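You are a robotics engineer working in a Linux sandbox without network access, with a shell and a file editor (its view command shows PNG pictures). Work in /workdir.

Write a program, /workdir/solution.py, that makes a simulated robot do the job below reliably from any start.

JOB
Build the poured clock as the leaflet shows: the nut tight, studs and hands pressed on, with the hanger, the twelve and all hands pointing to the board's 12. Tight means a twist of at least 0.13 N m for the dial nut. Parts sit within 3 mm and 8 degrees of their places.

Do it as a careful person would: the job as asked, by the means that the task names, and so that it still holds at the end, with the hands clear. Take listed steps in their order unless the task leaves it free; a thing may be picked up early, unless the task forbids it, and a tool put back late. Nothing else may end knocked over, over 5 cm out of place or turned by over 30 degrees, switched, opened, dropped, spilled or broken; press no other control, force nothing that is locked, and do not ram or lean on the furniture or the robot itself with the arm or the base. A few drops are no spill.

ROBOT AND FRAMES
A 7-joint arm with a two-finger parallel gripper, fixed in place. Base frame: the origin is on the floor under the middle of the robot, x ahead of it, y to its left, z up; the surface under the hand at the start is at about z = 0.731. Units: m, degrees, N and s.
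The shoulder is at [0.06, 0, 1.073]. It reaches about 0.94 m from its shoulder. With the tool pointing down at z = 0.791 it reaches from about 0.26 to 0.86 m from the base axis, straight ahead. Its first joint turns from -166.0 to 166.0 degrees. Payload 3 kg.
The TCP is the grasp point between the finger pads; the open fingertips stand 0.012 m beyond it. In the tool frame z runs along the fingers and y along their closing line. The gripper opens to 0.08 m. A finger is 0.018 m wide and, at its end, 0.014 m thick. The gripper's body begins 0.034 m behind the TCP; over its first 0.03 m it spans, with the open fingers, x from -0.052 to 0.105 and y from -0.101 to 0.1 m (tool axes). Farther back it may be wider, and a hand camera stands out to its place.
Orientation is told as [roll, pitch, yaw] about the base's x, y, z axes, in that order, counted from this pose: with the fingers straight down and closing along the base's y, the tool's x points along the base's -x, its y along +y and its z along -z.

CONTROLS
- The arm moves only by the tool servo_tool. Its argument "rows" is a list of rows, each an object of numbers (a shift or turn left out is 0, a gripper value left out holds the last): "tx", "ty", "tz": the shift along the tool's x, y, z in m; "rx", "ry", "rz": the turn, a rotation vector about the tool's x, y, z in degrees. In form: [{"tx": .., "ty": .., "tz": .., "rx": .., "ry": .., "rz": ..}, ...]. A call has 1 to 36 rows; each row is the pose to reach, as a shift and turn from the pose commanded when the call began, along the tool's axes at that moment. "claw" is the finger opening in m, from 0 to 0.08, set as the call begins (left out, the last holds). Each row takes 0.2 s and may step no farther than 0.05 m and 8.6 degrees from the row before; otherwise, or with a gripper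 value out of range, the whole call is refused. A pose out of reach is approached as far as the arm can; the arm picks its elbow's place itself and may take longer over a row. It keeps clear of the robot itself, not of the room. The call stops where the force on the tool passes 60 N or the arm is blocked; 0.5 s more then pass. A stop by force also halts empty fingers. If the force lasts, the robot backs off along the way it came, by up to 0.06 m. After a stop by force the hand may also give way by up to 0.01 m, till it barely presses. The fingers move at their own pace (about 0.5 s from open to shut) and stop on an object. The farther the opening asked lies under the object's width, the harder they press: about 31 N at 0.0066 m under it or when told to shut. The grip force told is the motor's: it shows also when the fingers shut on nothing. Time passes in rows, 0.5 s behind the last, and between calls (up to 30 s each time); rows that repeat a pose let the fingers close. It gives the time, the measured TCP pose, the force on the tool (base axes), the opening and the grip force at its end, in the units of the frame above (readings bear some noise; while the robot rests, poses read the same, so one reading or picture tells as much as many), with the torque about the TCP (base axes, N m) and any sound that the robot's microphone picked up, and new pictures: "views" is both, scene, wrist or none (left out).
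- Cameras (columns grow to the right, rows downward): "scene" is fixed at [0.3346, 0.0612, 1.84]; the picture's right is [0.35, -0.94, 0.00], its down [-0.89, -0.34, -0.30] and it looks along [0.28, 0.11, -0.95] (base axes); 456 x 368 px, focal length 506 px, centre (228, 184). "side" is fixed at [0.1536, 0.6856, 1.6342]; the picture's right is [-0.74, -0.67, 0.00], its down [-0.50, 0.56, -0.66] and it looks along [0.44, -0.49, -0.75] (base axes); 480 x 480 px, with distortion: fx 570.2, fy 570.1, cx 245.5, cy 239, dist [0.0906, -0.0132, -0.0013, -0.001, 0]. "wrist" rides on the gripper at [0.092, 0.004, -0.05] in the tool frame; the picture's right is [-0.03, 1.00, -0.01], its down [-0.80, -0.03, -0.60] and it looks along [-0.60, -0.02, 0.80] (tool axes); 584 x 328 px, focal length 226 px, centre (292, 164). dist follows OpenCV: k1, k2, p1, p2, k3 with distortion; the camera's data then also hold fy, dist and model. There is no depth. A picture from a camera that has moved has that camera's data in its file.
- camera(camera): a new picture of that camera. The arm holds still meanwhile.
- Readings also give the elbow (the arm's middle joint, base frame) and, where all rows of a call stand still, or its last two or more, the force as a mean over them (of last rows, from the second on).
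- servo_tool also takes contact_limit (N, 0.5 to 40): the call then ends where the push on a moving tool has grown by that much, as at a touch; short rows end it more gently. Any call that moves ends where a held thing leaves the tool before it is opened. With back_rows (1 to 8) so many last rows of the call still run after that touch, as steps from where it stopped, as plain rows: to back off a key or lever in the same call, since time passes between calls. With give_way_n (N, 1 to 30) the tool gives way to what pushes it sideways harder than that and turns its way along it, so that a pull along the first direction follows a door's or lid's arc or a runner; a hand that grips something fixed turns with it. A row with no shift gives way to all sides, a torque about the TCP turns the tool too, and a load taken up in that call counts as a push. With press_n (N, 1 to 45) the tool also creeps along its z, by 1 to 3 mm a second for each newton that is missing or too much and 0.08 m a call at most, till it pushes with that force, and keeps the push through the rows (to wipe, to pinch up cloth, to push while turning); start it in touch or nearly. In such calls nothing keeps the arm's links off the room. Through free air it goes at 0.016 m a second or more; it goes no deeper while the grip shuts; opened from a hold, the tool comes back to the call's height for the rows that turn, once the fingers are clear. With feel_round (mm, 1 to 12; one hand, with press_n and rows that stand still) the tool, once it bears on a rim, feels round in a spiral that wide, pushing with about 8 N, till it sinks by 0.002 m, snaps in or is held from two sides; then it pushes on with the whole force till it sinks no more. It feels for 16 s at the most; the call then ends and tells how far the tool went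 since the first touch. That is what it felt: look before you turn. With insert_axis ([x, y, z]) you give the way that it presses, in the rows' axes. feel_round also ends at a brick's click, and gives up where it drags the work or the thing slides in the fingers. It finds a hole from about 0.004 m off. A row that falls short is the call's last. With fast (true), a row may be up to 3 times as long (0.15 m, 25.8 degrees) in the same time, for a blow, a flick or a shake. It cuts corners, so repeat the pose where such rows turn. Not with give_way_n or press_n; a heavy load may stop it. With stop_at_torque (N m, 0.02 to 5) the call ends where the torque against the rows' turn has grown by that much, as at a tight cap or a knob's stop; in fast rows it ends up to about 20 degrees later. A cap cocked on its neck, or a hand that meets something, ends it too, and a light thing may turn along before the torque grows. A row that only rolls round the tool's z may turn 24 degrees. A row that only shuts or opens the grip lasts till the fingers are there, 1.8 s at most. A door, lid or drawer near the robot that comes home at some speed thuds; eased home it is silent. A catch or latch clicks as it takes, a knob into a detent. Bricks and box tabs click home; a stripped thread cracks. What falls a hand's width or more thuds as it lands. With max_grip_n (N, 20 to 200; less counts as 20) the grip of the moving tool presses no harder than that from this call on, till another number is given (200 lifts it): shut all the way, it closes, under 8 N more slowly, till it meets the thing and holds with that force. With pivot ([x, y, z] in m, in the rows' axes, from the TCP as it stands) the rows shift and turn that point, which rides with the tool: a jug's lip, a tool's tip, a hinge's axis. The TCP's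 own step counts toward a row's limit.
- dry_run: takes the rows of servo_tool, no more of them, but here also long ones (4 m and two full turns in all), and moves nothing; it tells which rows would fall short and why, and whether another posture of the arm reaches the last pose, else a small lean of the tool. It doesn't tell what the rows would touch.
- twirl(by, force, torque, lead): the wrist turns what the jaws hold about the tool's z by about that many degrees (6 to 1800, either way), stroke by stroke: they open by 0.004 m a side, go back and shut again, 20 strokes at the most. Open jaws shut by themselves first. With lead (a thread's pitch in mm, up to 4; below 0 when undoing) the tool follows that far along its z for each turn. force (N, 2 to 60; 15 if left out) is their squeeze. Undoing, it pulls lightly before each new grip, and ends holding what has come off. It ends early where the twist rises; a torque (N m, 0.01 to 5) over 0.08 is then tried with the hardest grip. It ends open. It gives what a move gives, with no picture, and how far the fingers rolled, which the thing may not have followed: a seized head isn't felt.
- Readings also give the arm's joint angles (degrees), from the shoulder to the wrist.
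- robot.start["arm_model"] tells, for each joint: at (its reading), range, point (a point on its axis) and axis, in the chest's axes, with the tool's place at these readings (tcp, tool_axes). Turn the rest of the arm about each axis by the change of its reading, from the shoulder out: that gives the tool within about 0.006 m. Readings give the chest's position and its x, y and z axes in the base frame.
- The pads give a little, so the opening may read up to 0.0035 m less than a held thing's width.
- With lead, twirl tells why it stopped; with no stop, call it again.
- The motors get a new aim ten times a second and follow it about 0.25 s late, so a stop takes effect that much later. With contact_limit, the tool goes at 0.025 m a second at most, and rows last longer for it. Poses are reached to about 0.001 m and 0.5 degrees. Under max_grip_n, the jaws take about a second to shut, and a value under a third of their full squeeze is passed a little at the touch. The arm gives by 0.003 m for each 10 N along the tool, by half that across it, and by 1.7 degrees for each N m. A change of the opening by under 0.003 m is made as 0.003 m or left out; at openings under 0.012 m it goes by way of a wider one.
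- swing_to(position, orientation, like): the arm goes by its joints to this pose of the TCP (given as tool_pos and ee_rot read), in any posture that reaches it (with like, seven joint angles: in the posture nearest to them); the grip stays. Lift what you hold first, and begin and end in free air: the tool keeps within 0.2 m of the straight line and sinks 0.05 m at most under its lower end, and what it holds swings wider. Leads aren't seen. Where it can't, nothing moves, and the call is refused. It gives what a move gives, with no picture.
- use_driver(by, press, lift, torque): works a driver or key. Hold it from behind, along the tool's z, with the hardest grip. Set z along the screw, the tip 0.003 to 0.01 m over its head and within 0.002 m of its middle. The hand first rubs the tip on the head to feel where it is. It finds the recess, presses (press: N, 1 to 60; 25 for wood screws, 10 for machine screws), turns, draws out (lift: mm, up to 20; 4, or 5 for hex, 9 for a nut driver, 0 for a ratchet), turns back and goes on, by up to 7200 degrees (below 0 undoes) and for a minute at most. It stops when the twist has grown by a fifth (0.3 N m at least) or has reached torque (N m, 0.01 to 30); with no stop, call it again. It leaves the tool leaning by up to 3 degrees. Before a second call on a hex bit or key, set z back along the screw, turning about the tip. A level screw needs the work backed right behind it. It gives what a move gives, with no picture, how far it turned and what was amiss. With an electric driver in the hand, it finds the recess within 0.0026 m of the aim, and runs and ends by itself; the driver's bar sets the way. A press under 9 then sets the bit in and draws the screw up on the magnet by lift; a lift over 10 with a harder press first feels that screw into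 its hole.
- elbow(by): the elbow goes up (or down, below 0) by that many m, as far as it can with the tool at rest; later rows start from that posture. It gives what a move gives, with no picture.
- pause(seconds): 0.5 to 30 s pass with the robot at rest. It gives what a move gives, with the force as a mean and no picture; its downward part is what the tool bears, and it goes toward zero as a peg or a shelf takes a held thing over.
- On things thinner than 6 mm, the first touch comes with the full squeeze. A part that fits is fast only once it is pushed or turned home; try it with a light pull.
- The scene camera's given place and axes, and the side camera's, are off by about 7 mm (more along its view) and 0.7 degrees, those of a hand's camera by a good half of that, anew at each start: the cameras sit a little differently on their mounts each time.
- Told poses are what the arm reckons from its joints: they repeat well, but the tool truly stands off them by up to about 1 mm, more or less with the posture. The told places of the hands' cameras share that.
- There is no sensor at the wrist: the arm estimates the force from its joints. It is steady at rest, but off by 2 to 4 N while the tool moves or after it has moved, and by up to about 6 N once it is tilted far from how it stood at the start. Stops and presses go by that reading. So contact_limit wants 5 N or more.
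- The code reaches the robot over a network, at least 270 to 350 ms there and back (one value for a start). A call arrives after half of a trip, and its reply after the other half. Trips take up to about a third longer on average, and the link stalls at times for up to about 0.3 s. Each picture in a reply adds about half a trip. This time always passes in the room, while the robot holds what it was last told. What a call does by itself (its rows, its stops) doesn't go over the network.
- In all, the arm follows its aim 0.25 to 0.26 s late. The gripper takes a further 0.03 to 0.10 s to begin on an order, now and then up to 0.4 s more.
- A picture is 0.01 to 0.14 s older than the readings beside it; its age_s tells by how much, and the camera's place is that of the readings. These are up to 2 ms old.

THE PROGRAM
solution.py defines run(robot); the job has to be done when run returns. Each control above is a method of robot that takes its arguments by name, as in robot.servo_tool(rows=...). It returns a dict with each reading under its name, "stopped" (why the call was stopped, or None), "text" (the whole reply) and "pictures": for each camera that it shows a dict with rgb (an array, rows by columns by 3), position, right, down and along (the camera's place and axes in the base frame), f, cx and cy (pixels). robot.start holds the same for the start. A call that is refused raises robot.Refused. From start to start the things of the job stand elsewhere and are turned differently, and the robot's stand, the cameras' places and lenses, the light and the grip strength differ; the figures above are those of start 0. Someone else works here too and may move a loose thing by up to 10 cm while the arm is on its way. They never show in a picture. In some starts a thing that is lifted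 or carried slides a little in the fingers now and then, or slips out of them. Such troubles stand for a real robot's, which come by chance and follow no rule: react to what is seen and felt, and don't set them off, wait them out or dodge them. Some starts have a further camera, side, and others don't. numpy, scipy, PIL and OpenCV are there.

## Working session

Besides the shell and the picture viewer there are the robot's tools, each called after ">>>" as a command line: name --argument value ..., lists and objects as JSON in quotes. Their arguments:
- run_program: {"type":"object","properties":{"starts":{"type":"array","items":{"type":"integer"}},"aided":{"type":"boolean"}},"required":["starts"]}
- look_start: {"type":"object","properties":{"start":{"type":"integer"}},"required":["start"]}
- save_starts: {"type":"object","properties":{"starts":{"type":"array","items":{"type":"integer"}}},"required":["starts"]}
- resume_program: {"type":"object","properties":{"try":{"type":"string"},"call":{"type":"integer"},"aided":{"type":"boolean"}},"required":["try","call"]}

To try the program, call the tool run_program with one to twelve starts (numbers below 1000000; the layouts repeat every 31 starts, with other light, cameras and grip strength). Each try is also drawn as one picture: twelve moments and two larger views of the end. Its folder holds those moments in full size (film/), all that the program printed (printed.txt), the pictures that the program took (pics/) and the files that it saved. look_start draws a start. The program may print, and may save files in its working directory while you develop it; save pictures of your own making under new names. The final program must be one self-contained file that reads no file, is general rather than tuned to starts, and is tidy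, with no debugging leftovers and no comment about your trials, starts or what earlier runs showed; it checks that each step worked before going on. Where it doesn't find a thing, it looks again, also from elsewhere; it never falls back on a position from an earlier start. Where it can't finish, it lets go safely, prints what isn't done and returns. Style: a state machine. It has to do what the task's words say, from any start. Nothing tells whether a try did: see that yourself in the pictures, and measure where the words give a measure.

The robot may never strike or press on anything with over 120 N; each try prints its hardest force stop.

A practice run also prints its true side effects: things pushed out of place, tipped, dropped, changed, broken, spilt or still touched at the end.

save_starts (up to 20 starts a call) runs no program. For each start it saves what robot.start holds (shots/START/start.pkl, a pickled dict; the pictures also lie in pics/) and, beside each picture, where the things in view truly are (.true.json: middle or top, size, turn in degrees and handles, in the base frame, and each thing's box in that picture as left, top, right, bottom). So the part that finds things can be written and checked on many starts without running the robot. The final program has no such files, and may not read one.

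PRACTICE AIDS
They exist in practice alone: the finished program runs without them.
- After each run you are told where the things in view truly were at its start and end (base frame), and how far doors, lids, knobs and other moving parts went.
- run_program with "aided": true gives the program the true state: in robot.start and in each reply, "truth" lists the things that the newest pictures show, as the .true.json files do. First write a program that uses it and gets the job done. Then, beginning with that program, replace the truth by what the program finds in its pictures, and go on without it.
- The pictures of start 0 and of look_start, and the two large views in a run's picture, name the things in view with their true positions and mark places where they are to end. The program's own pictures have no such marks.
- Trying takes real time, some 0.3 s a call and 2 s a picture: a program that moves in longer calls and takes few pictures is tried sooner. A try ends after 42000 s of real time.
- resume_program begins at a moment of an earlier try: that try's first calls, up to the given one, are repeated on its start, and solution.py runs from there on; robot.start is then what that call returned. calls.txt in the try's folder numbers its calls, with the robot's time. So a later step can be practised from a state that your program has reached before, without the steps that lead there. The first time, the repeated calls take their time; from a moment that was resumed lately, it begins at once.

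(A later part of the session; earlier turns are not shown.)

```bash
cd /workdir && ls -la . src dev && cat src/10_geometry.py src/20_kit.py
```

```text
.:
total 72
drwxr-xr-x 10 agent agent  4096 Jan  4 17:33 .
drwxr-xr-x 22 root  root   4096 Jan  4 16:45 ..
drwxr-xr-x  2 agent agent  4096 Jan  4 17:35 __pycache__
drwxr-xr-x  2 agent agent  4096 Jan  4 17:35 dev
drwxr-xr-x  2 agent agent  4096 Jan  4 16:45 pics
drwxr-xr-x 10 agent agent  4096 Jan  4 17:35 runs
drwxr-xr-x 53 agent agent  4096 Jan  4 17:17 shots
-rw-r--r--  1 agent agent 30298 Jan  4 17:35 solution.py
drwxr-xr-x  2 agent agent  4096 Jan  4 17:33 src
drwxr-xr-x  3 agent agent  4096 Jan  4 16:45 start0
drwxr-xr-x  2 agent agent  4096 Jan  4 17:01 v

dev:
total 84
drwxr-xr-x  2 agent agent 4096 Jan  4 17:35 .
drwxr-xr-x 10 agent agent 4096 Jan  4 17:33 ..
-rw-r--r--  1 agent agent 2023 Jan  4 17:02 base0.py
-rw-r--r--  1 agent agent 1145 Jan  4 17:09 cal4.pkl
-rw-r--r--  1 agent agent 1328 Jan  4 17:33 e1.py
-rw-r--r--  1 agent agent  641 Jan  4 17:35 e2.py
-rw-r--r--  1 agent agent  971 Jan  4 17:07 fit1.py
-rw-r--r--  1 agent agent 1306 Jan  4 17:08 fit2.py
-rw-r--r--  1 agent agent 1149 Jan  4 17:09 fit3.py
-rw-r--r--  1 agent agent  877 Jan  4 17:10 fit4.py
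-rw-r--r--  1 agent agent 3475 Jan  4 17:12 fit5.py
-rw-r--r--  1 agent agent 4154 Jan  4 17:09 geo.py
-rw-r--r--  1 agent agent  833 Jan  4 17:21 lib.py
-rwxr-xr-x  1 agent agent  135 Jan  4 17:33 mk.sh
-rw-r--r--  1 agent agent  608 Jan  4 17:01 mont.py
-rw-r--r--  1 agent agent  649 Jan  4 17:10 ortho.py
-rw-r--r--  1 agent agent 1445 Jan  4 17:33 rec.py
-rw-r--r--  1 agent agent  378 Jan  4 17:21 t_board.py
-rw-r--r--  1 agent agent 1415 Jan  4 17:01 tab.py
-rw-r--r--  1 agent agent 1304 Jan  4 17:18 truth.py

src:
total 48
drwxr-xr-x  2 agent agent 4096 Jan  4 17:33 .
drwxr-xr-x 10 agent agent 4096 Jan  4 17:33 ..
-rw-r--r--  1 agent agent 4598 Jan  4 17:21 10_geometry.py
-rw-r--r--  1 agent agent 5965 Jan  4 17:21 20_kit.py
-rw-r--r--  1 agent agent 9900 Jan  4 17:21 30_vision.py
-rw-r--r--  1 agent agent 4611 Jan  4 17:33 40_arm.py
-rw-r--r--  1 agent agent 3138 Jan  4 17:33 50_calibrate.py
"""Builds the poured clock on its work board, in the order of the leaflet.

A state machine (see STATES at the end) finds the board, calibrates the hand camera and
then takes each part through find, grip, carry, fit and check. Lengths are in mm and
angles in degrees. The kit's measures are those of its drawing; the size of the kit on
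the table is measured and applied as one factor.
"""
from dataclasses import dataclass

import cv2
import numpy as np
from scipy.spatial.transform import Rotation

UP = np.array([0.0, 0.0, 1.0])
FINGERS_DOWN = np.diag([-1.0, 1.0, -1.0])


class Trouble(Exception):
    """A step cannot be completed."""


# ---------------------------------------------------------------- geometry

def turn(vector):
    return Rotation.from_rotvec(vector, degrees=True).as_matrix()


def turn_z(angle):
    c, s = np.cos(np.radians(angle)), np.sin(np.radians(angle))
    return np.array([[c, -s, 0.0], [s, c, 0.0], [0.0, 0.0, 1.0]])


def turn_vector(matrix):
    return Rotation.from_matrix(matrix).as_rotvec(degrees=True)


def wrap(angle):
    return (angle + 180.0) % 360.0 - 180.0


def bearing(vector):
    return float(np.degrees(np.arctan2(vector[1], vector[0])))


def length(vector):
    return float(np.linalg.norm(vector))


class Pose:
    """A rigid placement: axes R and origin p."""

    def __init__(self, p=(0, 0, 0), R=None):
        self.p = np.array(p, float)
        self.R = np.eye(3) if R is None else R

    def __matmul__(self, other):
        return Pose(self(other.p), self.R @ other.R)

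    def __call__(self, points):
        return np.asarray(points, float) @ self.R.T + self.p

    def inverse(self):
        return Pose(-self.R.T @ self.p, self.R.T)

    def shifted(self, shift):
        return Pose(self.p + shift, self.R)

    def raised(self, height):
        return self.shifted(UP * height)

    def nudged(self, change):
        """Shifted by change[:3] and turned by change[3:6], along its own axes."""
        return self @ Pose(change[:3], turn(change[3:6]))

    @property
    def yaw(self):
        return bearing(self.R[:, 0])

    @property
    def tilt(self):
        return float(np.degrees(np.arccos(np.clip(self.R[2, 2], -1, 1))))


def tool_axes(heading, lean=0.0):
    """Fingers down, the camera looking along heading; lean swings the fingers that way."""
    return turn_z(heading) @ turn([0, -lean, 0]) @ FINGERS_DOWN


class Board:
    """The work board: origin under the shaft, x towards its 12, drawing measures times size."""

    def __init__(self, pose, size):
        self.pose, self.size = pose, size

    def at(self, x, y, z):
        return self.pose(np.array([x, y, z]) * self.size)

    def place(self, x, y, z, yaw=0.0):
        return Pose(self.at(x, y, z), self.pose.R @ turn_z(yaw))

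    def local(self, points):
        return self.pose.inverse()(points) / self.size

    def tool(self, x, y, z, heading=0.0, lean=0.0):
        return Pose(self.at(x, y, z), tool_axes(self.pose.yaw + heading, lean))


# Outlines are arrays of samples: a point and the edge's direction there.

def line(a, b, count):
    a, b = np.array(a, float), np.array(b, float)
    along = (np.arange(count)[:, None] + 0.7) / (count + 0.4)
    return np.c_[a + (b - a) * along, np.tile((b - a) / length(b - a), (count, 1))]


def chain(corners, z, spacing):
    return np.vstack([line([*a, z], [*b, z], max(2, round(length(np.subtract(a, b)) / spacing)))
                      for a, b in zip(corners, corners[1:])])


def rectangle(x0, x1, y0, y1, z, spacing):
    return chain([(x0, y0), (x1, y0), (x1, y1), (x0, y1), (x0, y0)], z, spacing)


def arc(centre, radius, count, middle=0.0, span=360.0):
    angle = np.radians(middle + span * ((np.arange(count) + 0.5) / count - 0.5))
    c, s, zero = np.cos(angle), np.sin(angle), np.zeros(count)
    return np.c_[np.array(centre) + radius * np.c_[c, s, zero], -s, c, zero]


def flanks(centre, radius, z0, z1, eye, count):
    """The two sides of an upright cylinder as seen from eye."""
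    to_eye = eye[:2] - centre
    spread = np.degrees(np.arccos(min(1.0, radius / max(length(to_eye), 1e-6))))
    feet = [centre + radius * turn_z(bearing(to_eye) + side * spread)[:2, 0] for side in (1, -1)]
    return np.vstack([line([*foot, z0], [*foot, z1], count) for foot in feet])


def placed(outline, pose, size=1.0):
    return np.c_[pose(outline[:, :3] * size), outline[:, 3:] @ pose.R.T]


def seen_from(view, shape, pose, size):
    """The edges of shape, standing at pose, that the view's camera sees."""
    return placed(shape(pose.inverse()(view.camera.p) / size), pose, size)


# ---------------------------------------------------------------- the kit's drawing

TABLE_Z, MOVEMENT_TOP, POST_TOP, SHAFT_TIP = -16.0, 66.4, 70.4, 104.0
POSTS = [np.array([x, y]) for x in (52.0, -52.0) for y in (52.0, -52.0)]
STAND, STAND_RADIUS, STAND_TOP = np.array([31.0, -270.0]), 36.0, 55.8
FACE_RADIUS, FACE_THICKNESS, STUD_CIRCLE, TWELVE_LABEL = 90.0, 6.0, 71.0, 46.0
FACE_TOP = POST_TOP + FACE_THICKNESS


def nest_shape(eye):
    edges = [chain([(35, 35), (-35, 35), (-35, -35), (35, -35)], 58.8, 7),
             chain([(25.1, 0), (14, 5.2), (14, -5.2), (25.1, 0)], MOVEMENT_TOP, 2.5)]
    for post in POSTS:
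        edges += [arc([*post, POST_TOP], 5.9, 16), flanks(post, 5.9, 30, 70, eye, 5)]
    return np.vstack(edges)


def board_shape(eye):
    return np.vstack([rectangle(-190, 150, -430, 430, 0, 16), rectangle(-146, -124, -340, -160, 12, 7),
                      rectangle(-28, 28, -28, 28, MOVEMENT_TOP, 6),
                      *[arc([*post, POST_TOP], 6, 6) for post in POSTS]])


def ring_shape(radius, bore, height):
    def shape(eye):
        near = bearing(eye)
        edges = [arc([0, 0, height], radius, 22, near + 180, 180), arc([0, 0, 0], radius, 22, near, 180),
                 arc([0, 0, height], bore, 10, near, 180)]
        if height > 4:
            edges += [flanks(np.zeros(2), radius, 0, height, eye, 3),
                      arc([0, 0, height], bore, 10, near + 180, 180)]
        return np.vstack(edges)
    return shape


def stud_shape(eye):
    near = bearing(eye)
    return np.vstack([arc([0, 0, 10.8], 4.8, 8, near + 180, 110), arc([0, 0, 0], 6, 12, near, 180),
                      arc([0, 0, 9.6], 6, 2, near + 105, 30), arc([0, 0, 9.6], 6, 2, near - 105, 30),
                      flanks(np.zeros(2), 6, 0, 9.6, eye, 5)])


def hanger_shape(eye):
    edges = [rectangle(-12, 31, -12, 12, 1.5, 2.5), arc([0, 0, 1.5], 4.5, 16)]
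    tab = chain([(31, 12), (50, 12), (50, -12), (31, -12)], -14, 3)
    through = tab[:, :3] + (eye - tab[:, :3]) * (15.5 / max(eye[2] + 14, 16))
    hidden = (through[:, 0] < 32) & (np.abs(through[:, 1]) < 13)
    tab[hidden, :3] = np.nan
    return np.vstack(edges + [tab])


def hand_shape(hub, hub_top, half_width, tip, point, blade_top, bore):
    def shape(eye):
        near = bearing(eye)
        edges = [arc([0, 0, hub_top], hub, 26, near + 180, 260),
                 chain([(hub + 3, half_width), (tip - point, half_width), (tip, 0),
                        (tip - point, -half_width), (hub + 3, -half_width)], blade_top, 2.5),
                 chain([(-hub - 1, half_width), (-16, half_width), (-16, -half_width),
                        (-hub - 1, -half_width)], blade_top, 1.6)]
        if bore:
            edges.append(arc([0, 0, hub_top], bore, 14))
        return np.vstack(edges)
    return shape


def face_shape(eye):
    near, top = bearing(eye), FACE_THICKNESS
    outside = length(eye[:2]) > FACE_RADIUS
    label = arc([0, 0, 0], 1, 30) * [15.1, 18.2, 0, 15.1 / 17, 18.2 / 17, 0] + [TWELVE_LABEL, 0, top, 0, 0, 0]
    span = 2 * np.degrees(np.arccos(FACE_RADIUS / length(eye[:2]))) if outside else 0.0
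    rim = arc([0, 0, top], FACE_RADIUS - 0.2, 60, near)
    rim[np.abs(np.linspace(-177, 177, 60)) < span / 2, 2] = 0
    rings = [arc(turn_z(hour * 30) @ [STUD_CIRCLE, 0, top], 6.1, 12) for hour in (0, 3, 6, 9)]
    return np.vstack([rim, label, *rings])


def finger_shape(opening):
    """The edges of both pads that face the hand camera, in the tool's frame."""
    edges = []
    for side in (1, -1):
        inner, seam, outer = (side * (opening / 2 + y) for y in (1.5, 9.4, 14.35))
        edges += [line([8.7, inner, 10], [8.7, seam, 10], 8), line([8.7, seam, 10], [8.7, seam, -5.5], 12),
                  line([8.7, outer, 10], [8.7, outer, -5.5], 8), line([-8.4, inner, -5.5], [-8.4, seam, -5.5], 8)]
    return np.vstack(edges)


@dataclass
class Kind:
    """A kind of part. Its frame has the origin under its hole, x the way it points."""
    name: str
    shape: object
    colour: str
    patches: list       # points of its top that show its colour
    rests: list         # (x, y) of the board's rests for it
    rest_z: float
    height: float
    width: float        # between the jaws
    grip: tuple         # (x, z) of the fingertips when it is gripped
    pointed: bool = False


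def round_patches(radius, z):
    return list(arc([0, 0, z], radius, 10)[:, :3])


def blade_patches(tip, z):
    return [(x, 0, z) for x in (-14, -11, *np.linspace(14, tip - 8, 8))]


PEGS = [(-20, 160), (-20, 220), (-95, 160)]
HAND_RESTS = [(-112, 280), (18, 280), (-55, 350)]
HANGER = Kind("hanger", hanger_shape, "steel", [(x, y, 1.5) for x in (-8, 8, 17, 26) for y in (-8, 8)],
              [(72, 160)], 26.3, 1.5, 24, (14, -2.5), True)
RUBBER = Kind("rubber washer", ring_shape(12, 4.5, 2.4), "black", round_patches(8.5, 2.4),
              PEGS, 16, 2.4, 24, (0, -3))
FACE = Kind("face", face_shape, "teal", round_patches(80, 6) + round_patches(22, 6),
            [tuple(STAND)], STAND_TOP, FACE_THICKNESS, FACE_THICKNESS, (0, 0), True)
BRASS = Kind("brass washer", ring_shape(10, 4.5, 1.6), "brass", round_patches(7.5, 1.6),
             PEGS[1:] + PEGS[:1], 16, 1.6, 20, (0, -3))
NUT = Kind("dial nut", ring_shape(9, 4.5, 6.4), "brass", round_patches(7, 6.4),
           PEGS[::-1], 12, 6.4, 18, (0, 0))
STUD = Kind("stud", stud_shape, "brass", round_patches(3, 10.8),
            [(-135, -179.5 - 47 * i) for i in range(4)], 12, 10.8, 12, (0, 1.5))
HOUR = Kind("hour hand", hand_shape(8, 6.2, 5, 48, 10, 2, 4.5), "white", blade_patches(48, 2),
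            HAND_RESTS, 14.2, 6.2, 16, (0, -0.5), True)
MINUTE = Kind("minute hand", hand_shape(7, 6.2, 4, 76, 10, 2, 3.7), "white", blade_patches(76, 2),
              HAND_RESTS[1:] + HAND_RESTS[:1], 14.2, 6.2, 14, (0, 0), True)
SECOND = Kind("second hand", hand_shape(5.5, 8, 2, 80, 8, 2, 0), "red", blade_patches(80, 2),
              HAND_RESTS[::-1], 14.2, 8.8, 11, (0, 0.5), True)
```

```bash
cd /workdir && cat src/30_vision.py src/40_arm.py src/50_calibrate.py
```

```text
# ---------------------------------------------------------------- seeing

class View:
    """A picture with its camera. For the hand camera, tool is where the tool stood."""

    def __init__(self, picture):
        axes = np.c_[picture["right"], picture["down"], picture["along"]]
        self.told = Pose(np.array(picture["position"]) * 1000, Rotation.from_matrix(axes).as_matrix())
        self.camera = self.told
        self.focal = np.array([picture["f"], picture.get("fy", picture["f"])])
        self.centre = np.array([picture["cx"], picture["cy"]]) - 0.5
        self.distortion = picture.get("dist")
        self.rgb = cv2.GaussianBlur(np.asarray(picture["rgb"], np.float32), (0, 0), 0.7)
        self.vivid = 2 * self.rgb - self.rgb.mean(2, keepdims=True)
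        self.open = np.zeros(self.rgb.shape[:2], np.float32)
        self.open[3:-3, 3:-3] = 1
        self.grey = np.ones(3, np.float32)
        self.tool, self.opening = None, None

    def project(self, points):
        local = (points - self.camera.p) @ self.camera.R
        flat = local[..., :2] / np.maximum(local[..., 2:], 1e-3)
        if self.distortion is not None:
            k1, k2, p1, p2, k3 = self.distortion
            x, y = np.clip(flat[..., 0], -1, 1), np.clip(flat[..., 1], -1, 1)
            r2 = x * x + y * y
            gain = 1 + r2 * (k1 + r2 * (k2 + r2 * k3))
            flat = flat * gain[..., None] + np.stack([2 * p1 * x * y + p2 * (r2 + 2 * x * x),
                                                      2 * p2 * x * y + p1 * (r2 + 2 * y * y)], -1)
        return np.clip(np.nan_to_num(flat * self.focal + self.centre, nan=-3000), -3000, 3000)

    def hide(self, corners):
        """Leaves out of all measuring what a convex body with these corners covers."""
        hull = cv2.convexHull(np.round(self.project(corners)).astype(np.int32))
        cv2.fillConvexPoly(self.open, hull, 0)


def sample(image, pixels, method=cv2.INTER_LINEAR):
    grid = np.atleast_3d(pixels).reshape(len(pixels), -1, 2).astype(np.float32)
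    values = cv2.remap(image, grid, None, method, borderMode=cv2.BORDER_REPLICATE)
    return values.reshape(pixels.shape[:-1] + image.shape[2:])


def ramp(value, low, high):
    return np.clip((value - low) / (high - low), 0, 1)


def colour_map(view, colour):
    """How well each pixel has the named colour (0 to 1), judged against the board's grey."""
    level = np.log((view.rgb + 4) / view.grey)
    red, blue = level[..., 0] - level[..., 1], level[..., 2] - level[..., 1]
    if colour == "red":
        return ramp(red, 0.45, 0.75)
    if colour == "teal":
        return ramp(-red, 0.1, 0.35)
    if colour == "brass":
        return ramp(-blue - 0.6 * np.maximum(red, 0), 0.15, 0.4)
    brightness = view.rgb.mean(2)
    small = cv2.resize(brightness, None, fx=0.25, fy=0.25, interpolation=cv2.INTER_AREA)
    around = cv2.resize(cv2.medianBlur(small.astype(np.uint8), 27), brightness.shape[::-1])
    contrast = np.log((brightness + 4) / (around.astype(np.float32) + 4))
    plain = ramp(-np.hypot(red, blue), -0.4, -0.2)
    if colour == "black":
        return plain * ramp(-contrast, 0.15, 0.45)
    if colour == "white":
        return plain * ramp(contrast, 0.0, 0.25)
    return plain


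def edge_grain(view, pixels):
    """Edge directions over a grid of pixels, as doubled angles of length up to 1."""
    image = cv2.GaussianBlur(sample(view.vivid, pixels), (0, 0), 0.8)
    slope = cv2.Sobel(image, -1, 0, 1, scale=0.125) + 1j * cv2.Sobel(image, -1, 1, 0, scale=0.125)
    floor = (1.0 + 0.018 * image.mean(2)) ** 2 * 3
    return ((slope ** 2).sum(2) / ((np.abs(slope) ** 2).sum(2) + floor)).astype(np.complex64)


def search(views, shape, frame, size, reach, step, yaws, colour=None, patches=()):
    """Slides and turns shape over the plane of frame; gives (score, pose) of the best places."""
    half = np.ceil(np.broadcast_to(reach, 2) / step).astype(int)
    rows, columns = 2 * half + 1
    scores = np.zeros((len(yaws), rows, columns), np.float32)
    counts = np.zeros((rows, columns), np.float32)
    patches = np.reshape(patches, (-1, 3)) * size
    margin = int(np.nanmax(np.linalg.norm(shape(UP * 500)[:, :2], axis=1)) * size / step) + 3
    axes = [np.arange(-n - margin, n + margin + 1) * step for n in half]
    plane = np.stack(np.meshgrid(*axes, [0.0], indexing="ij"), -1)[:, :, 0]

    def window(layer, point):
        i, j = np.round(point[:2] / step).astype(int) + margin
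        return layer[i:i + rows, j:j + columns]

    for view in views:
        eye, grains = frame.inverse()(view.camera.p) / size, {}
        pixels = view.project(frame(plane + UP * (patches[0, 2] if colour else 0)))
        visible = sample(view.open, pixels)
        counts += window(visible, np.zeros(2))
        tint = (sample(colour_map(view, colour), pixels) - 0.6) * visible if colour else None
        for score, yaw in zip(scores, yaws):
            outline = placed(shape(turn_z(-yaw) @ eye), Pose(R=turn_z(yaw)), size)
            outline = outline[np.isfinite(outline[:, 0]) & (np.abs(outline[:, 5]) < 0.5)]
            for point in outline:
                z = round(point[2], 1)
                if z not in grains:
                    pixels = view.project(frame(plane + UP * z))
                    grain = edge_grain(view, pixels) * sample(view.open, pixels)
                    grains[z] = grain.real.copy(), grain.imag.copy()
                normal = -complex(point[3], point[4]) ** 2 / len(outline)
                score += normal.real * window(grains[z][0], point) + normal.imag * window(grains[z][1], point)
            for point in patches @ turn_z(yaw).T:
                score += window(tint, point) * (0.5 / len(patches))
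    best, which = scores.max(0) / np.maximum(counts, 1), scores.argmax(0)
    found = []
    for _ in range(4):
        i, j = np.unravel_index(best.argmax(), best.shape)
        spot = Pose([(i - half[0]) * step, (j - half[1]) * step, 0], turn_z(yaws[which[i, j]]))
        found.append((float(best[i, j]), frame @ spot))
        best[max(i - 5, 0):i + 6, max(j - 5, 0):j + 6] = -1
    return found


def nearest_edges(view, outline, reach):
    """For each sample, the picture's edge across it: its pixel, its normal and a weight."""
    pixels = view.project(outline[:, :3])
    along = view.project(outline[:, :3] + 0.05 * outline[:, 3:]) - pixels
    along /= np.linalg.norm(along, axis=1, keepdims=True) + 1e-9
    normal = along[:, ::-1] * [-1, 1]
    steps = np.arange(-reach - 1, reach + 1.01, 0.5)
    across = pixels[:, None] + normal[:, None] * steps[None, :, None]
    profile = sum(sample(view.vivid, across + k * along[:, None], cv2.INTER_CUBIC) for k in (-1, 0, 1)) / 3
    slope = np.linalg.norm(profile[:, 2:] - profile[:, :-2], axis=2)
    before, here, after, steps = slope[:, :-2], slope[:, 1:-1], slope[:, 2:], steps[2:-2]
    merit = here * ((here >= before) & (here >= after)) * np.exp(-0.5 * (steps / reach) ** 2)
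    pick = np.arange(len(pixels)), merit.argmax(1)
    bend = np.minimum(before[pick] - 2 * here[pick] + after[pick], -1e-6)
    offset = steps[pick[1]] + np.clip(0.25 * (before[pick] - after[pick]) / bend, -0.25, 0.25)
    visible = sample(view.open, pixels) > 0.99
    weight = visible * (merit[pick] > 4) * np.minimum(here[pick] / 15, 1)
    return pixels + normal * offset[:, None], normal, weight, visible


def fit(model, spread, reaches):
    """Finds the values for which the outlines model(values), as (view, outline) pairs, lie on
    the pictures' edges. spread says how far each value may be from 0. Also gives the share of
    the visible samples that found their edge."""
    spread = np.array(spread, float)
    free = np.flatnonzero(spread)
    values, prior = np.zeros(len(spread)), (1.0 / spread[free]) ** 2

    def gaps(trial, edges):
        return np.concatenate([((view.project(outline[:, :3]) - found[0]) * found[1]).sum(1)
                               for (view, outline), found in zip(model(trial), edges)])

    for reach in reaches:
        edges = [nearest_edges(view, outline, reach) for view, outline in model(values)]
        gap = gaps(values, edges)
        slopes = np.array([gaps(values + 0.01 * np.eye(len(values))[i], edges) - gap for i in free]).T * 100
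        weight = np.concatenate([found[2] for found in edges]) * (np.abs(slopes).max(1) < 50)
        change = np.zeros(len(free))
        for softness in (3, 2, 1.5, 1, 1, 1, 1):
            trust = weight / (1 + ((gap + slopes @ change) / (softness * max(0.35, reach / 5))) ** 2)
            change = -np.linalg.solve(slopes.T @ (slopes * trust[:, None]) + np.diag(prior),
                                      slopes.T @ (trust * gap) + prior * values[free])
        values[free] += change
    on_edge = (np.abs(gaps(values, edges)) < 0.9) & (weight > 0.4)
    return values, on_edge.sum() / max(sum(found[3].sum() for found in edges), 0.3 * len(on_edge))


def refine(views, shape, pose, size, spread, reaches=(4, 3, 2, 1.5)):
    """The pose near the given one at which shape fits the views best, and how well."""
    change, quality = fit(lambda values: [(view, seen_from(view, shape, pose.nudged(values), size))
                                          for view in views], spread, reaches)
    return pose.nudged(change), quality


def spot_board(view, table_z):
    """The board as a fixed camera sees it, anywhere within the arm's reach, and the match's score."""
    frame = Pose([450, 100, table_z - TABLE_Z])
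    rough = search([view], board_shape, frame, 0.96, (550, 850), 12, np.arange(-180, 180, 3.0))
    matches = [(*search([view], board_shape, pose, size, 36, 4, np.arange(-4, 4.1, 0.8))[0], size)
               for _, near in rough[:2] for pose in (near, near.nudged([-40, 0, 0, 0, 0, 180]))
               for size in np.arange(0.88, 1.05, 0.016)]
    score, pose, size = max(matches, key=lambda match: match[0])
    return Board(pose, size), score


# ---------------------------------------------------------------- the arm

FINGERTIP = 10.5
ROW_KEYS = ("tx", "ty", "tz", "rx", "ry", "rz")


class Arm:
    """Moves the tool and keeps the latest readings. aim is the pose last commanded."""

    def __init__(self, robot):
        self.robot = robot
        self.read(robot.start)
        self.aim = self.pose
        joints = np.array(robot.start["arm_model"]["point"]) * 1000
        self.shoulder = joints[0] + np.array(robot.start["chest position"]) * 1000
        self.span = length(joints[3] - joints[0]) + length(joints[5] - joints[3])
        self.bracket = self.pose.inverse() @ View(robot.start["pictures"]["wrist"]).told
        self.mount_error = Pose()
        self.grey = np.full(3, 128, np.float32)

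    def read(self, reply):
        self.reply = reply
        axes = Rotation.from_euler("xyz", reply["ee_rot"], degrees=True).as_matrix() @ FINGERS_DOWN
        self.pose = Pose(np.array(reply["tool_pos"]) * 1000, axes)
        self.force = np.array(reply["force"], float)
        self.opening = reply["opening"] * 1000
        self.stopped = reply["stopped"]

    def look(self):
        return self.mounted(View(self.robot.camera(camera="wrist")["pictures"]["wrist"]), self.opening)

    def mounted(self, view, opening):
        """Gives a hand camera's view its true camera place, and masks the fingers."""
        view.camera, view.tool = view.told @ self.mount_error, view.told @ self.bracket.inverse()
        view.opening, view.grey = opening, self.grey
        view.open[3:-3, 3:-3] = 1
        for side in (1, -1):
            for section in ([(-1, 11.5), (16, 11.5), (-1, -6.5), (16, -6.5)],
                            [(7, -5), (19, -5), (0, -32), (32, -32)]):
                view.hide(view.tool([(x, side * (opening / 2 + y), z) for x in (-9.5, 9.5) for y, z in section]))
        return view

    def overreach(self, pose):
        """By how much the wrist would lie beyond the stretched arm; below 0 it is in reach."""
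        hub = pose.inverse()(self.shoulder) - [0, 0, -207]
        return np.hypot(length(hub[:2]) - 88, hub[2]) - self.span

    def posture(self, pose):
        """The lean of the fingers as a turn vector, and the heading that the wrist can take."""
        axis = np.cross(-UP, pose.R[:, 2])
        lean = axis * np.degrees(np.arctan2(length(axis), -pose.R[2, 2])) / max(length(axis), 1e-9)
        heading = bearing(-(turn(-lean) @ pose.R)[:, 0])
        middle = bearing(pose.p - self.shoulder) + 45
        return lean, middle + wrap(heading - middle)

    def twist(self, pose):
        """How far the wrist is turned from the middle of its range."""
        return abs(self.posture(pose)[1] - bearing(pose.p - self.shoulder) - 45)

    def between(self, start, goal, pace):
        (lean0, heading0), (lean1, heading1) = self.posture(start), self.posture(goal)
        angle = np.hypot(length(lean1 - lean0), heading1 - heading0)
        count = int(max(length(goal.p - start.p) / pace, angle / 7.0)) + 1
        return [Pose(start.p + (goal.p - start.p) * t,
                     turn(lean0 + (lean1 - lean0) * t) @ tool_axes(heading0 + (heading1 - heading0) * t))
                for t in np.arange(1, count + 1) / count]

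    def follow(self, poses, **options):
        """Runs through the poses, one row each; False if the arm was stopped on the way."""
        while poses:
            batch, poses = poses[:21], poses[21:]
            steps = [self.aim.inverse() @ pose for pose in batch]
            rows = [dict(zip(ROW_KEYS, map(float, [*step.p / 1000, *turn_vector(step.R)]))) for step in steps]
            self.read(self.robot.servo_tool(rows=rows, **options))
            if self.stopped or "press_n" in options:
                self.aim = self.pose
                return not self.stopped
            self.aim = batch[-1]
        return True

    def move(self, *goals, pace=45.0, **options):
        poses = []
        for goal in goals:
            poses += self.between(poses[-1] if poses else self.aim, goal, pace)
        return self.follow(poses, **options)

    def settle(self, goal, tolerance=0.3):
        """Goes to a goal near by in free air, and takes out what the arm falls short by."""
        for _ in range(4):
            if length(goal.p - self.pose.p) < tolerance and length(turn_vector(goal.R.T @ self.pose.R)) < 0.5:
                break
            self.aim = self.pose
            self.move(goal, pace=15)
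        self.aim = goal

    def jaws(self, opening, **options):
        self.follow([self.aim], claw=float(np.clip(opening, 0, 80)) / 1000, **options)


# ---------------------------------------------------------------- calibration

def fingers_view(arm, views):
    """The views merged in the tool's frame: the fingers stay sharp and the room blurs away."""
    first, axes = views[0], arm.bracket.R.T
    return View({"rgb": np.mean([view.rgb for view in views], 0), "position": arm.bracket.p / 1000,
                 "right": axes[0], "down": axes[1], "along": axes[2],
                 "f": first.focal[0], "cx": first.centre[0] + 0.5, "cy": first.centre[1] + 0.5})


def mount_from_fingers(arm, fingers, opening):
    """How far the hand camera sits from its told place, by where it sees the pads."""
    pads = finger_shape(opening)
    plane = Pose([8.7, 0, 0], turn([0, 90, 0]))
    flat = placed(pads, plane.inverse())
    _, seen = max((search([fingers], lambda eye: flat, plane.shifted([depth, 0, 0]), 1, 22, 0.6, [0])[0]
                   for depth in np.arange(-14, 14.1, 1.0)), key=lambda match: match[0])
    return Pose((plane.p - seen.p) @ arm.bracket.R)


def adjust(arm, board, near, far, fingers):
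    """Fits the camera's mounting and the board's place and size to all pictures at once."""
    pads, mount = finger_shape(near[0].opening), arm.mount_error

    def unpack(values):
        pose = board.pose.nudged(np.r_[values[6:9], 0, 0, values[9]])
        return mount.nudged(values[:6]), Board(pose, board.size + values[10] / 100)

    def model(values):
        error, trial = unpack(values)
        for view in [*near, *far, fingers]:
            view.camera = view.told @ error
        return ([(view, seen_from(view, nest_shape, trial.pose, trial.size)) for view in near]
                + [(view, seen_from(view, board_shape, trial.pose, trial.size)) for view in far]
                + [(fingers, pads)] * 2)

    values, quality = fit(model, [3, 3, 3, 1, 1, 1, 5, 5, 5, 2, 4], (5, 4, 3, 2, 1.5))
    arm.mount_error, board = unpack(values)
    for view in near + far:
        arm.mounted(view, view.opening)
    return board, quality


def calibrate_on_board(arm, board):
    """Looks at the board from several sides. Gives the board, the fit's quality and the wide view."""
    arm.move(board.tool(-70, 0, 290), claw=0.07)
    far = [arm.look()]
    near = []
    for x, y, z, heading in ((0, -25, 160, -90), (45, 0, 160, 0), (-45, 0, 150, 0), (0, 25, 160, 90)):
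        arm.move(board.tool(x, y, z, heading))
        near.append(arm.look())
    fingers = fingers_view(arm, near + far)
    arm.mount_error = mount_from_fingers(arm, fingers, arm.opening)
    for view in near + far:
        arm.mounted(view, view.opening)
    _, pose = max((search(near, nest_shape, board.pose.raised(height), board.size, 50, 2, [0])[0]
                   for height in np.arange(-24, 25, 3)), key=lambda match: match[0])
    board, _ = adjust(arm, Board(pose, board.size), near, [], fingers)
    board, quality = adjust(arm, board, near, far, fingers)
    bare = np.array([board.at(x, y, 0) for x in (-170, -140, -110) for y in range(-120, 121, 20)])
    arm.grey = far[0].grey = np.median(sample(far[0].rgb, far[0].project(bare)), 0) + 4
    return board, quality, far[0]
```

```bash
cd /workdir && cat dev/mk.sh dev/rec.py dev/lib.py dev/truth.py dev/e2.py dev/mont.py; ls runs; ls shots/0 shots/0/pics
```

```text
#!/bin/bash
# mk.sh [experiment.py]
cd /workdir; cat src/*.py ${1:+dev/$1} dev/rec.py > solution.py; python3 -m py_compile solution.py

# ---- dev recorder
import pickle as _pk, traceback as _tb
_LOG=[]; _TXT=open('log.txt','w')
def log(*a): print(*a,file=_TXT,flush=True)
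np.set_printoptions(suppress=True,precision=2,linewidth=200)
class _Rec:
    def __init__(s,r): s._r=r; s.start=r.start; s.Refused=r.Refused; _LOG.append(('start',{},r.start))
    def __getattr__(s,n):
        def f(**k):
            try: o=getattr(s._r,n)(**k)
            except s._r.Refused as e:
                log('REFUSED',n,e); _LOG.append((n,k,{'refused':str(e)})); raise
            _LOG.append((n,k,o))
            skip=('stopped','text','clock','tool_pos','ee_rot','force','moment','opening','grip_force','joint angles','elbow',"joints allow a turn about the tool's z of",'chest position','chest axes','truth','pictures','taken')
            ex={a:b for a,b in o.items() if a not in skip}
            kk={a:(len(b) if a=='rows' else (round(b,4) if isinstance(b,float) else b)) for a,b in k.items()}
            if 'tool_pos' in o: log(f'  #{len(_LOG)-1} {o["clock"]:.0f}s',n[:5],kk,o['tool_pos'],o['ee_rot'],'F',o['force'],'o',o['opening'],o['grip_force'],o['stopped'] or '',ex or '')
            else: log(f'  #{len(_LOG)-1}',n,kk,o['text'] if n!='camera' else '')
            return o
        return f
_run=run
def run(robot):
    try: _run(_Rec(robot))
    except Exception: log(_tb.format_exc()); print(_tb.format_exc()[-600:])
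    finally: _pk.dump(_LOG,open('log.pkl','wb')); _TXT.close()
import glob,sys,pickle,time
from mont import mont
for _f in sorted(glob.glob('/workdir/src/*.py')): exec(compile(open(_f).read(),_f,'exec'))
np.set_printoptions(suppress=True,precision=2,linewidth=200)
def draw(v,E,s=3,box=None,c=None):
    im=cv2.resize(np.ascontiguousarray(v.rgb[:,:,::-1]).clip(0,255).astype(np.uint8),None,fx=s,fy=s,interpolation=cv2.INTER_CUBIC)
    P0=v.project(E[:,:3]);P=(P0+.5)*s-.5;ok=sample(v.open,P0)>.99
    for p,k in zip(P,ok): cv2.circle(im,(int(round(p[0])),int(round(p[1]))),1 if s>1 else 0,(0,255,0) if k else (255,0,255),-1)
    if box:
        P=P[P[:,0]>-1000]
        c=((P.min(0)+P.max(0))/2 if c is None else (v.project(c)+.5)*s).astype(int); x0=int(np.clip(c[0]-box*s//2,0,im.shape[1]-box*s));y0=int(np.clip(c[1]-box*s//2,0,im.shape[0]-box*s)); im=im[y0:y0+box*s,x0:x0+box*s]
    return im
import json,numpy as np,pickle,os
def things(i):
    out=[]
    for c in ['scene','side','wrist']:
        p=f'/workdir/shots/{i}/pics/000_{c}.true.json'
        if not os.path.exists(p): continue
        for t in json.load(open(p))['things']:
            if not any(t['name']==u['name'] and t.get('centre')==u.get('centre') for u in out): out.append(t)
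    return out
def start(i): return pickle.load(open(f'/workdir/shots/{i}/start.pkl','rb'))
def rz(a):
    c,s=np.cos(np.radians(a)),np.sin(np.radians(a)); return np.array([[c,-s,0],[s,c,0],[0,0,1.]])
def board(T):
    """origin (mm, board top), yaw of u axis, scale"""
    r=[t for t in T if t['name']=='rubber washer'][0]; rc=np.array(r['centre'])*1000
    A=[complex(-160,-20)];B=[complex(*rc[:2])]
    for t in T:
        if t['name']=='hour stud':
            c=np.array(t['centre'])*1000;q=rz(r['yaw']).T@(c-rc);s=q[1]/-115
            k=np.clip(round((q[0]/s-160-179.5)/47),0,3);A.append(complex(179.5+47*k,-135));B.append(complex(*c[:2]))
    if len(A)==5:
        o=np.argsort([abs(b-B[0]) for b in B]);B=[B[i] for i in o];A=[A[0]]+[complex(179.5+47*k,-135) for k in range(4)]
    (m,o),*_=np.linalg.lstsq(np.c_[A,np.ones(len(A))],np.array(B),rcond=None)
    return np.array([o.real,o.imag,rc[2]-17.3*abs(m)]),np.degrees(np.angle(m)),abs(m)
def run(robot):
    arm=Arm(robot)
    g=Pose([700,-80,900],tool_axes(10))
    arm.move(g)
    def rep(tag): log(tag,'pos',arm.pose.p-g.p,'err',arm.pose.p-arm.aim.p,'rerr',turn_vector(arm.pose.R@arm.aim.R.T))
    rep('start')
    for d,n in (([.3,0,0],6),([-.3,0,0],4),([0,.3,0],5),([0,0,-1],3),([0,0,-3],4),([0,0,-8],3),([0,0,0],2)):
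        for k in range(n):
            arm.move(arm.aim.shifted(d));rep(d)
    for d in ([0,0,.2],[0,.2,0]):
        for k in range(4):
            arm.move(Pose(arm.aim.p,turn(d)@arm.aim.R));rep(('r',d))
    for k in range(4):
        arm.move(g.raised(20));arm.move(g,pace=45 if k<2 else 3);rep('again')
import cv2,numpy as np,sys
def mont(ims,cols,s=1.0,labels=None,interp=cv2.INTER_CUBIC):
    ims=[cv2.resize(i,None,fx=s,fy=s,interpolation=interp) if s!=1 else i.copy() for i in ims]
    h=max(i.shape[0] for i in ims);w=max(i.shape[1] for i in ims)
    rows=(len(ims)+cols-1)//cols
    o=np.zeros((rows*h,cols*w,3),np.uint8)
    for k,i in enumerate(ims):
        if i.ndim==2:i=cv2.cvtColor(i,cv2.COLOR_GRAY2BGR)
        i=np.ascontiguousarray(i)
        if labels: cv2.putText(i,str(labels[k]),(3,15),0,0.5,(0,255,0),1)
        o[k//cols*h:k//cols*h+i.shape[0],k%cols*w:k%cols*w+i.shape[1]]=i
    return o
003_start5
004_start18
004_start3
004_start5
004_start9
006_start1
006_start3
007_start3
shots/0:
pics
start.pkl

shots/0/pics:
000_scene.json
000_scene.png
000_scene.true.json
000_side.json
000_side.png
000_side.true.json
000_wrist.json
000_wrist.png
000_wrist.true.json
```

View /workdir/start0/pics/000_side.png

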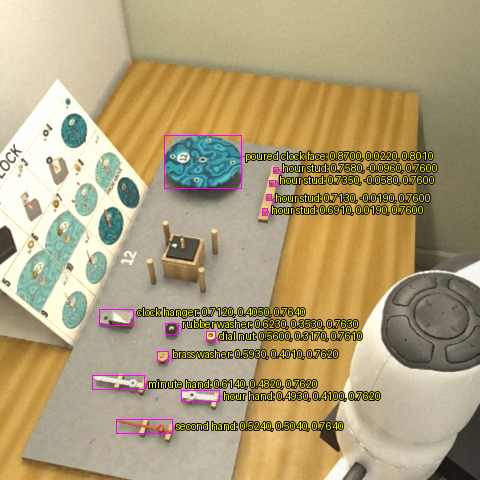

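```bash
cd /workdir && cat dev/e1.py; cat shots/0/pics/000_side.true.json | head -c 5000; ls runs/006_start3 runs/006_start3/pics | head -60; ls v
```

```text
def run(robot):
    arm=Arm(robot)
    board,sc=spot_board(View(robot.start['pictures']['scene']),731)
    board,q,wide=calibrate_on_board(arm,board)
    log('board',board.pose.p,board.pose.yaw,board.size,'q',q,'mount',arm.mount_error.p,turn_vector(arm.mount_error.R),arm.grey)
    # touch the board
    arm.move(board.tool(-150,60,150),claw=0.0)
    arm.move(board.tool(-150,60,25));arm.settle(board.tool(-150,60,25));log('settled',arm.pose.p-arm.aim.p)
    for z in (13,12,11,10,9,8):
        arm.move(Pose(board.at(-150,60,0)+UP*z,arm.aim.R),pace=3);log('z',z,arm.pose.p[2]-board.pose.p[2],arm.force)
    arm.move(board.tool(-150,60,25))
    arm.move(board.tool(-150,60,0),pace=3,contact_limit=6);log('contact',arm.pose.p[2]-board.pose.p[2],arm.reply['text'])
    arm.move(board.tool(-150,60,25));log('back',arm.pose.p-arm.aim.p)
    arm.move(board.tool(-150,60,150),claw=0.04)
    for x,y,z,h in [(-95,160,18,0),(-20,160,18,25),(-20,220,18,0),(70,160,28,0),(-112,280,20,0),(18,280,20,0),(-55,350,20,0),(-135,-226,23,0)]:
        d=turn_z(h)[:,0]*45
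        arm.move(board.tool(*board.local(arm.aim.p)[:2],135,h),board.tool(x+d[0],y+d[1],135,h),board.tool(x+d[0],y+d[1],z+45,h));arm.look()
        arm.move(board.tool(x,y,z+30,h));arm.look()
    arm.move(board.tool(-135,-226,150),board.tool(-40,-250,170,-20,10));arm.look()
{"time_s": 0.0, "things": [{"name": "clock hanger", "centre": [0.712, 0.405, 0.764], "size": [0.023, 0.059, 0.016], "yaw": -60.0, "tilt": 0, "foot_top_z": [0.756, 0.772], "box": [99, 309, 133, 325]}, {"name": "rubber washer", "centre": [0.623, 0.353, 0.763], "size": [0.023, 0.023, 0.002], "yaw": -60.0, "tilt": 0, "foot_top_z": [0.762, 0.764], "box": [165, 323, 178, 334]}, {"name": "poured clock face", "centre": [0.87, 0.022, 0.801], "size": [0.171, 0.17, 0.006], "yaw": -56.0, "tilt": 0, "foot_top_z": [0.798, 0.804], "box": [164, 135, 241, 188]}, {"name": "brass washer", "centre": [0.593, 0.401, 0.762], "size": [0.019, 0.019, 0.002], "yaw": -64.0, "tilt": 0, "foot_top_z": [0.762, 0.763], "box": [157, 351, 168, 361]}, {"name": "dial nut", "centre": [0.56, 0.317, 0.761], "size": [0.017, 0.017, 0.006], "yaw": 118.0, "tilt": 0, "foot_top_z": [0.758, 0.764], "box": [206, 331, 215, 341]}, {"name": "hour stud", "centre": [0.691, 0.019, 0.76], "size": [0.011, 0.011, 0.015], "yaw": -50.0, "tilt": 0, "foot_top_z": [0.753, 0.768], "box": [262, 208, 267, 215]}, {"name": "hour stud", "centre": [0.713, -0.019, 0.76], "size": [0.011, 0.011, 0.015], "yaw": -127.0, "tilt": 0, "foot_top_z": [0.753, 0.768], "box": [266, 194, 271, 200]}, {"name": "hour stud", "centre": [0.735, -0.058, 0.76], "size": [0.011, 0.011, 0.015], "yaw": 94.0, "tilt": 0, "foot_top_z": [0.753, 0.768], "box": [269, 180, 275, 186]}, {"name": "hour stud", "centre": [0.758, -0.096, 0.76], "size": [0.011, 0.011, 0.015], "yaw": 160.0, "tilt": 0, "foot_top_z":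 [0.753, 0.768], "box": [273, 167, 278, 173]}, {"name": "hour hand", "centre": [0.493, 0.41, 0.762], "size": [0.015, 0.061, 0.006], "yaw": 126.0, "tilt": 0, "foot_top_z": [0.76, 0.765], "box": [181, 390, 219, 401]}, {"name": "minute hand", "centre": [0.614, 0.482, 0.762], "size": [0.013, 0.087, 0.006], "yaw": -59.0, "tilt": 0, "foot_top_z": [0.76, 0.765], "box": [92, 375, 144, 389]}, {"name": "second hand", "centre": [0.524, 0.504, 0.764], "size": [0.01, 0.091, 0.009], "yaw": -60.0, "tilt": 0, "foot_top_z": [0.76, 0.768], "box": [116, 419, 172, 433]}]}runs/006_start3:
calls.txt
film
film.png
log.pkl
log.txt
pics
printed.txt
solution.py

runs/006_start3/pics:
000_scene.json
000_scene.png
000_side.json
000_side.png
000_wrist.json
000_wrist.png
003_wrist.json
003_wrist.png
005_wrist.json
005_wrist.png
008_wrist.json
008_wrist.png
010_wrist.json
010_wrist.png
013_wrist.json
013_wrist.png
035_wrist.json
035_wrist.png
038_wrist.json
038_wrist.png
040_wrist.json
040_wrist.png
043_wrist.json
043_wrist.png
045_wrist.json
045_wrist.png
047_wrist.json
047_wrist.png
050_wrist.json
050_wrist.png
052_wrist.json
052_wrist.png
055_wrist.json
055_wrist.png
057_wrist.json
057_wrist.png
060_wrist.json
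060_wrist.png
062_wrist.json
062_wrist.png
064_wrist.json
064_wrist.png
067_wrist.json
067_wrist.png
069_wrist.json
069_wrist.png
072_wrist.json
072_wrist.png
074_wrist.json
a.png
b.png
c.png
d.png
```

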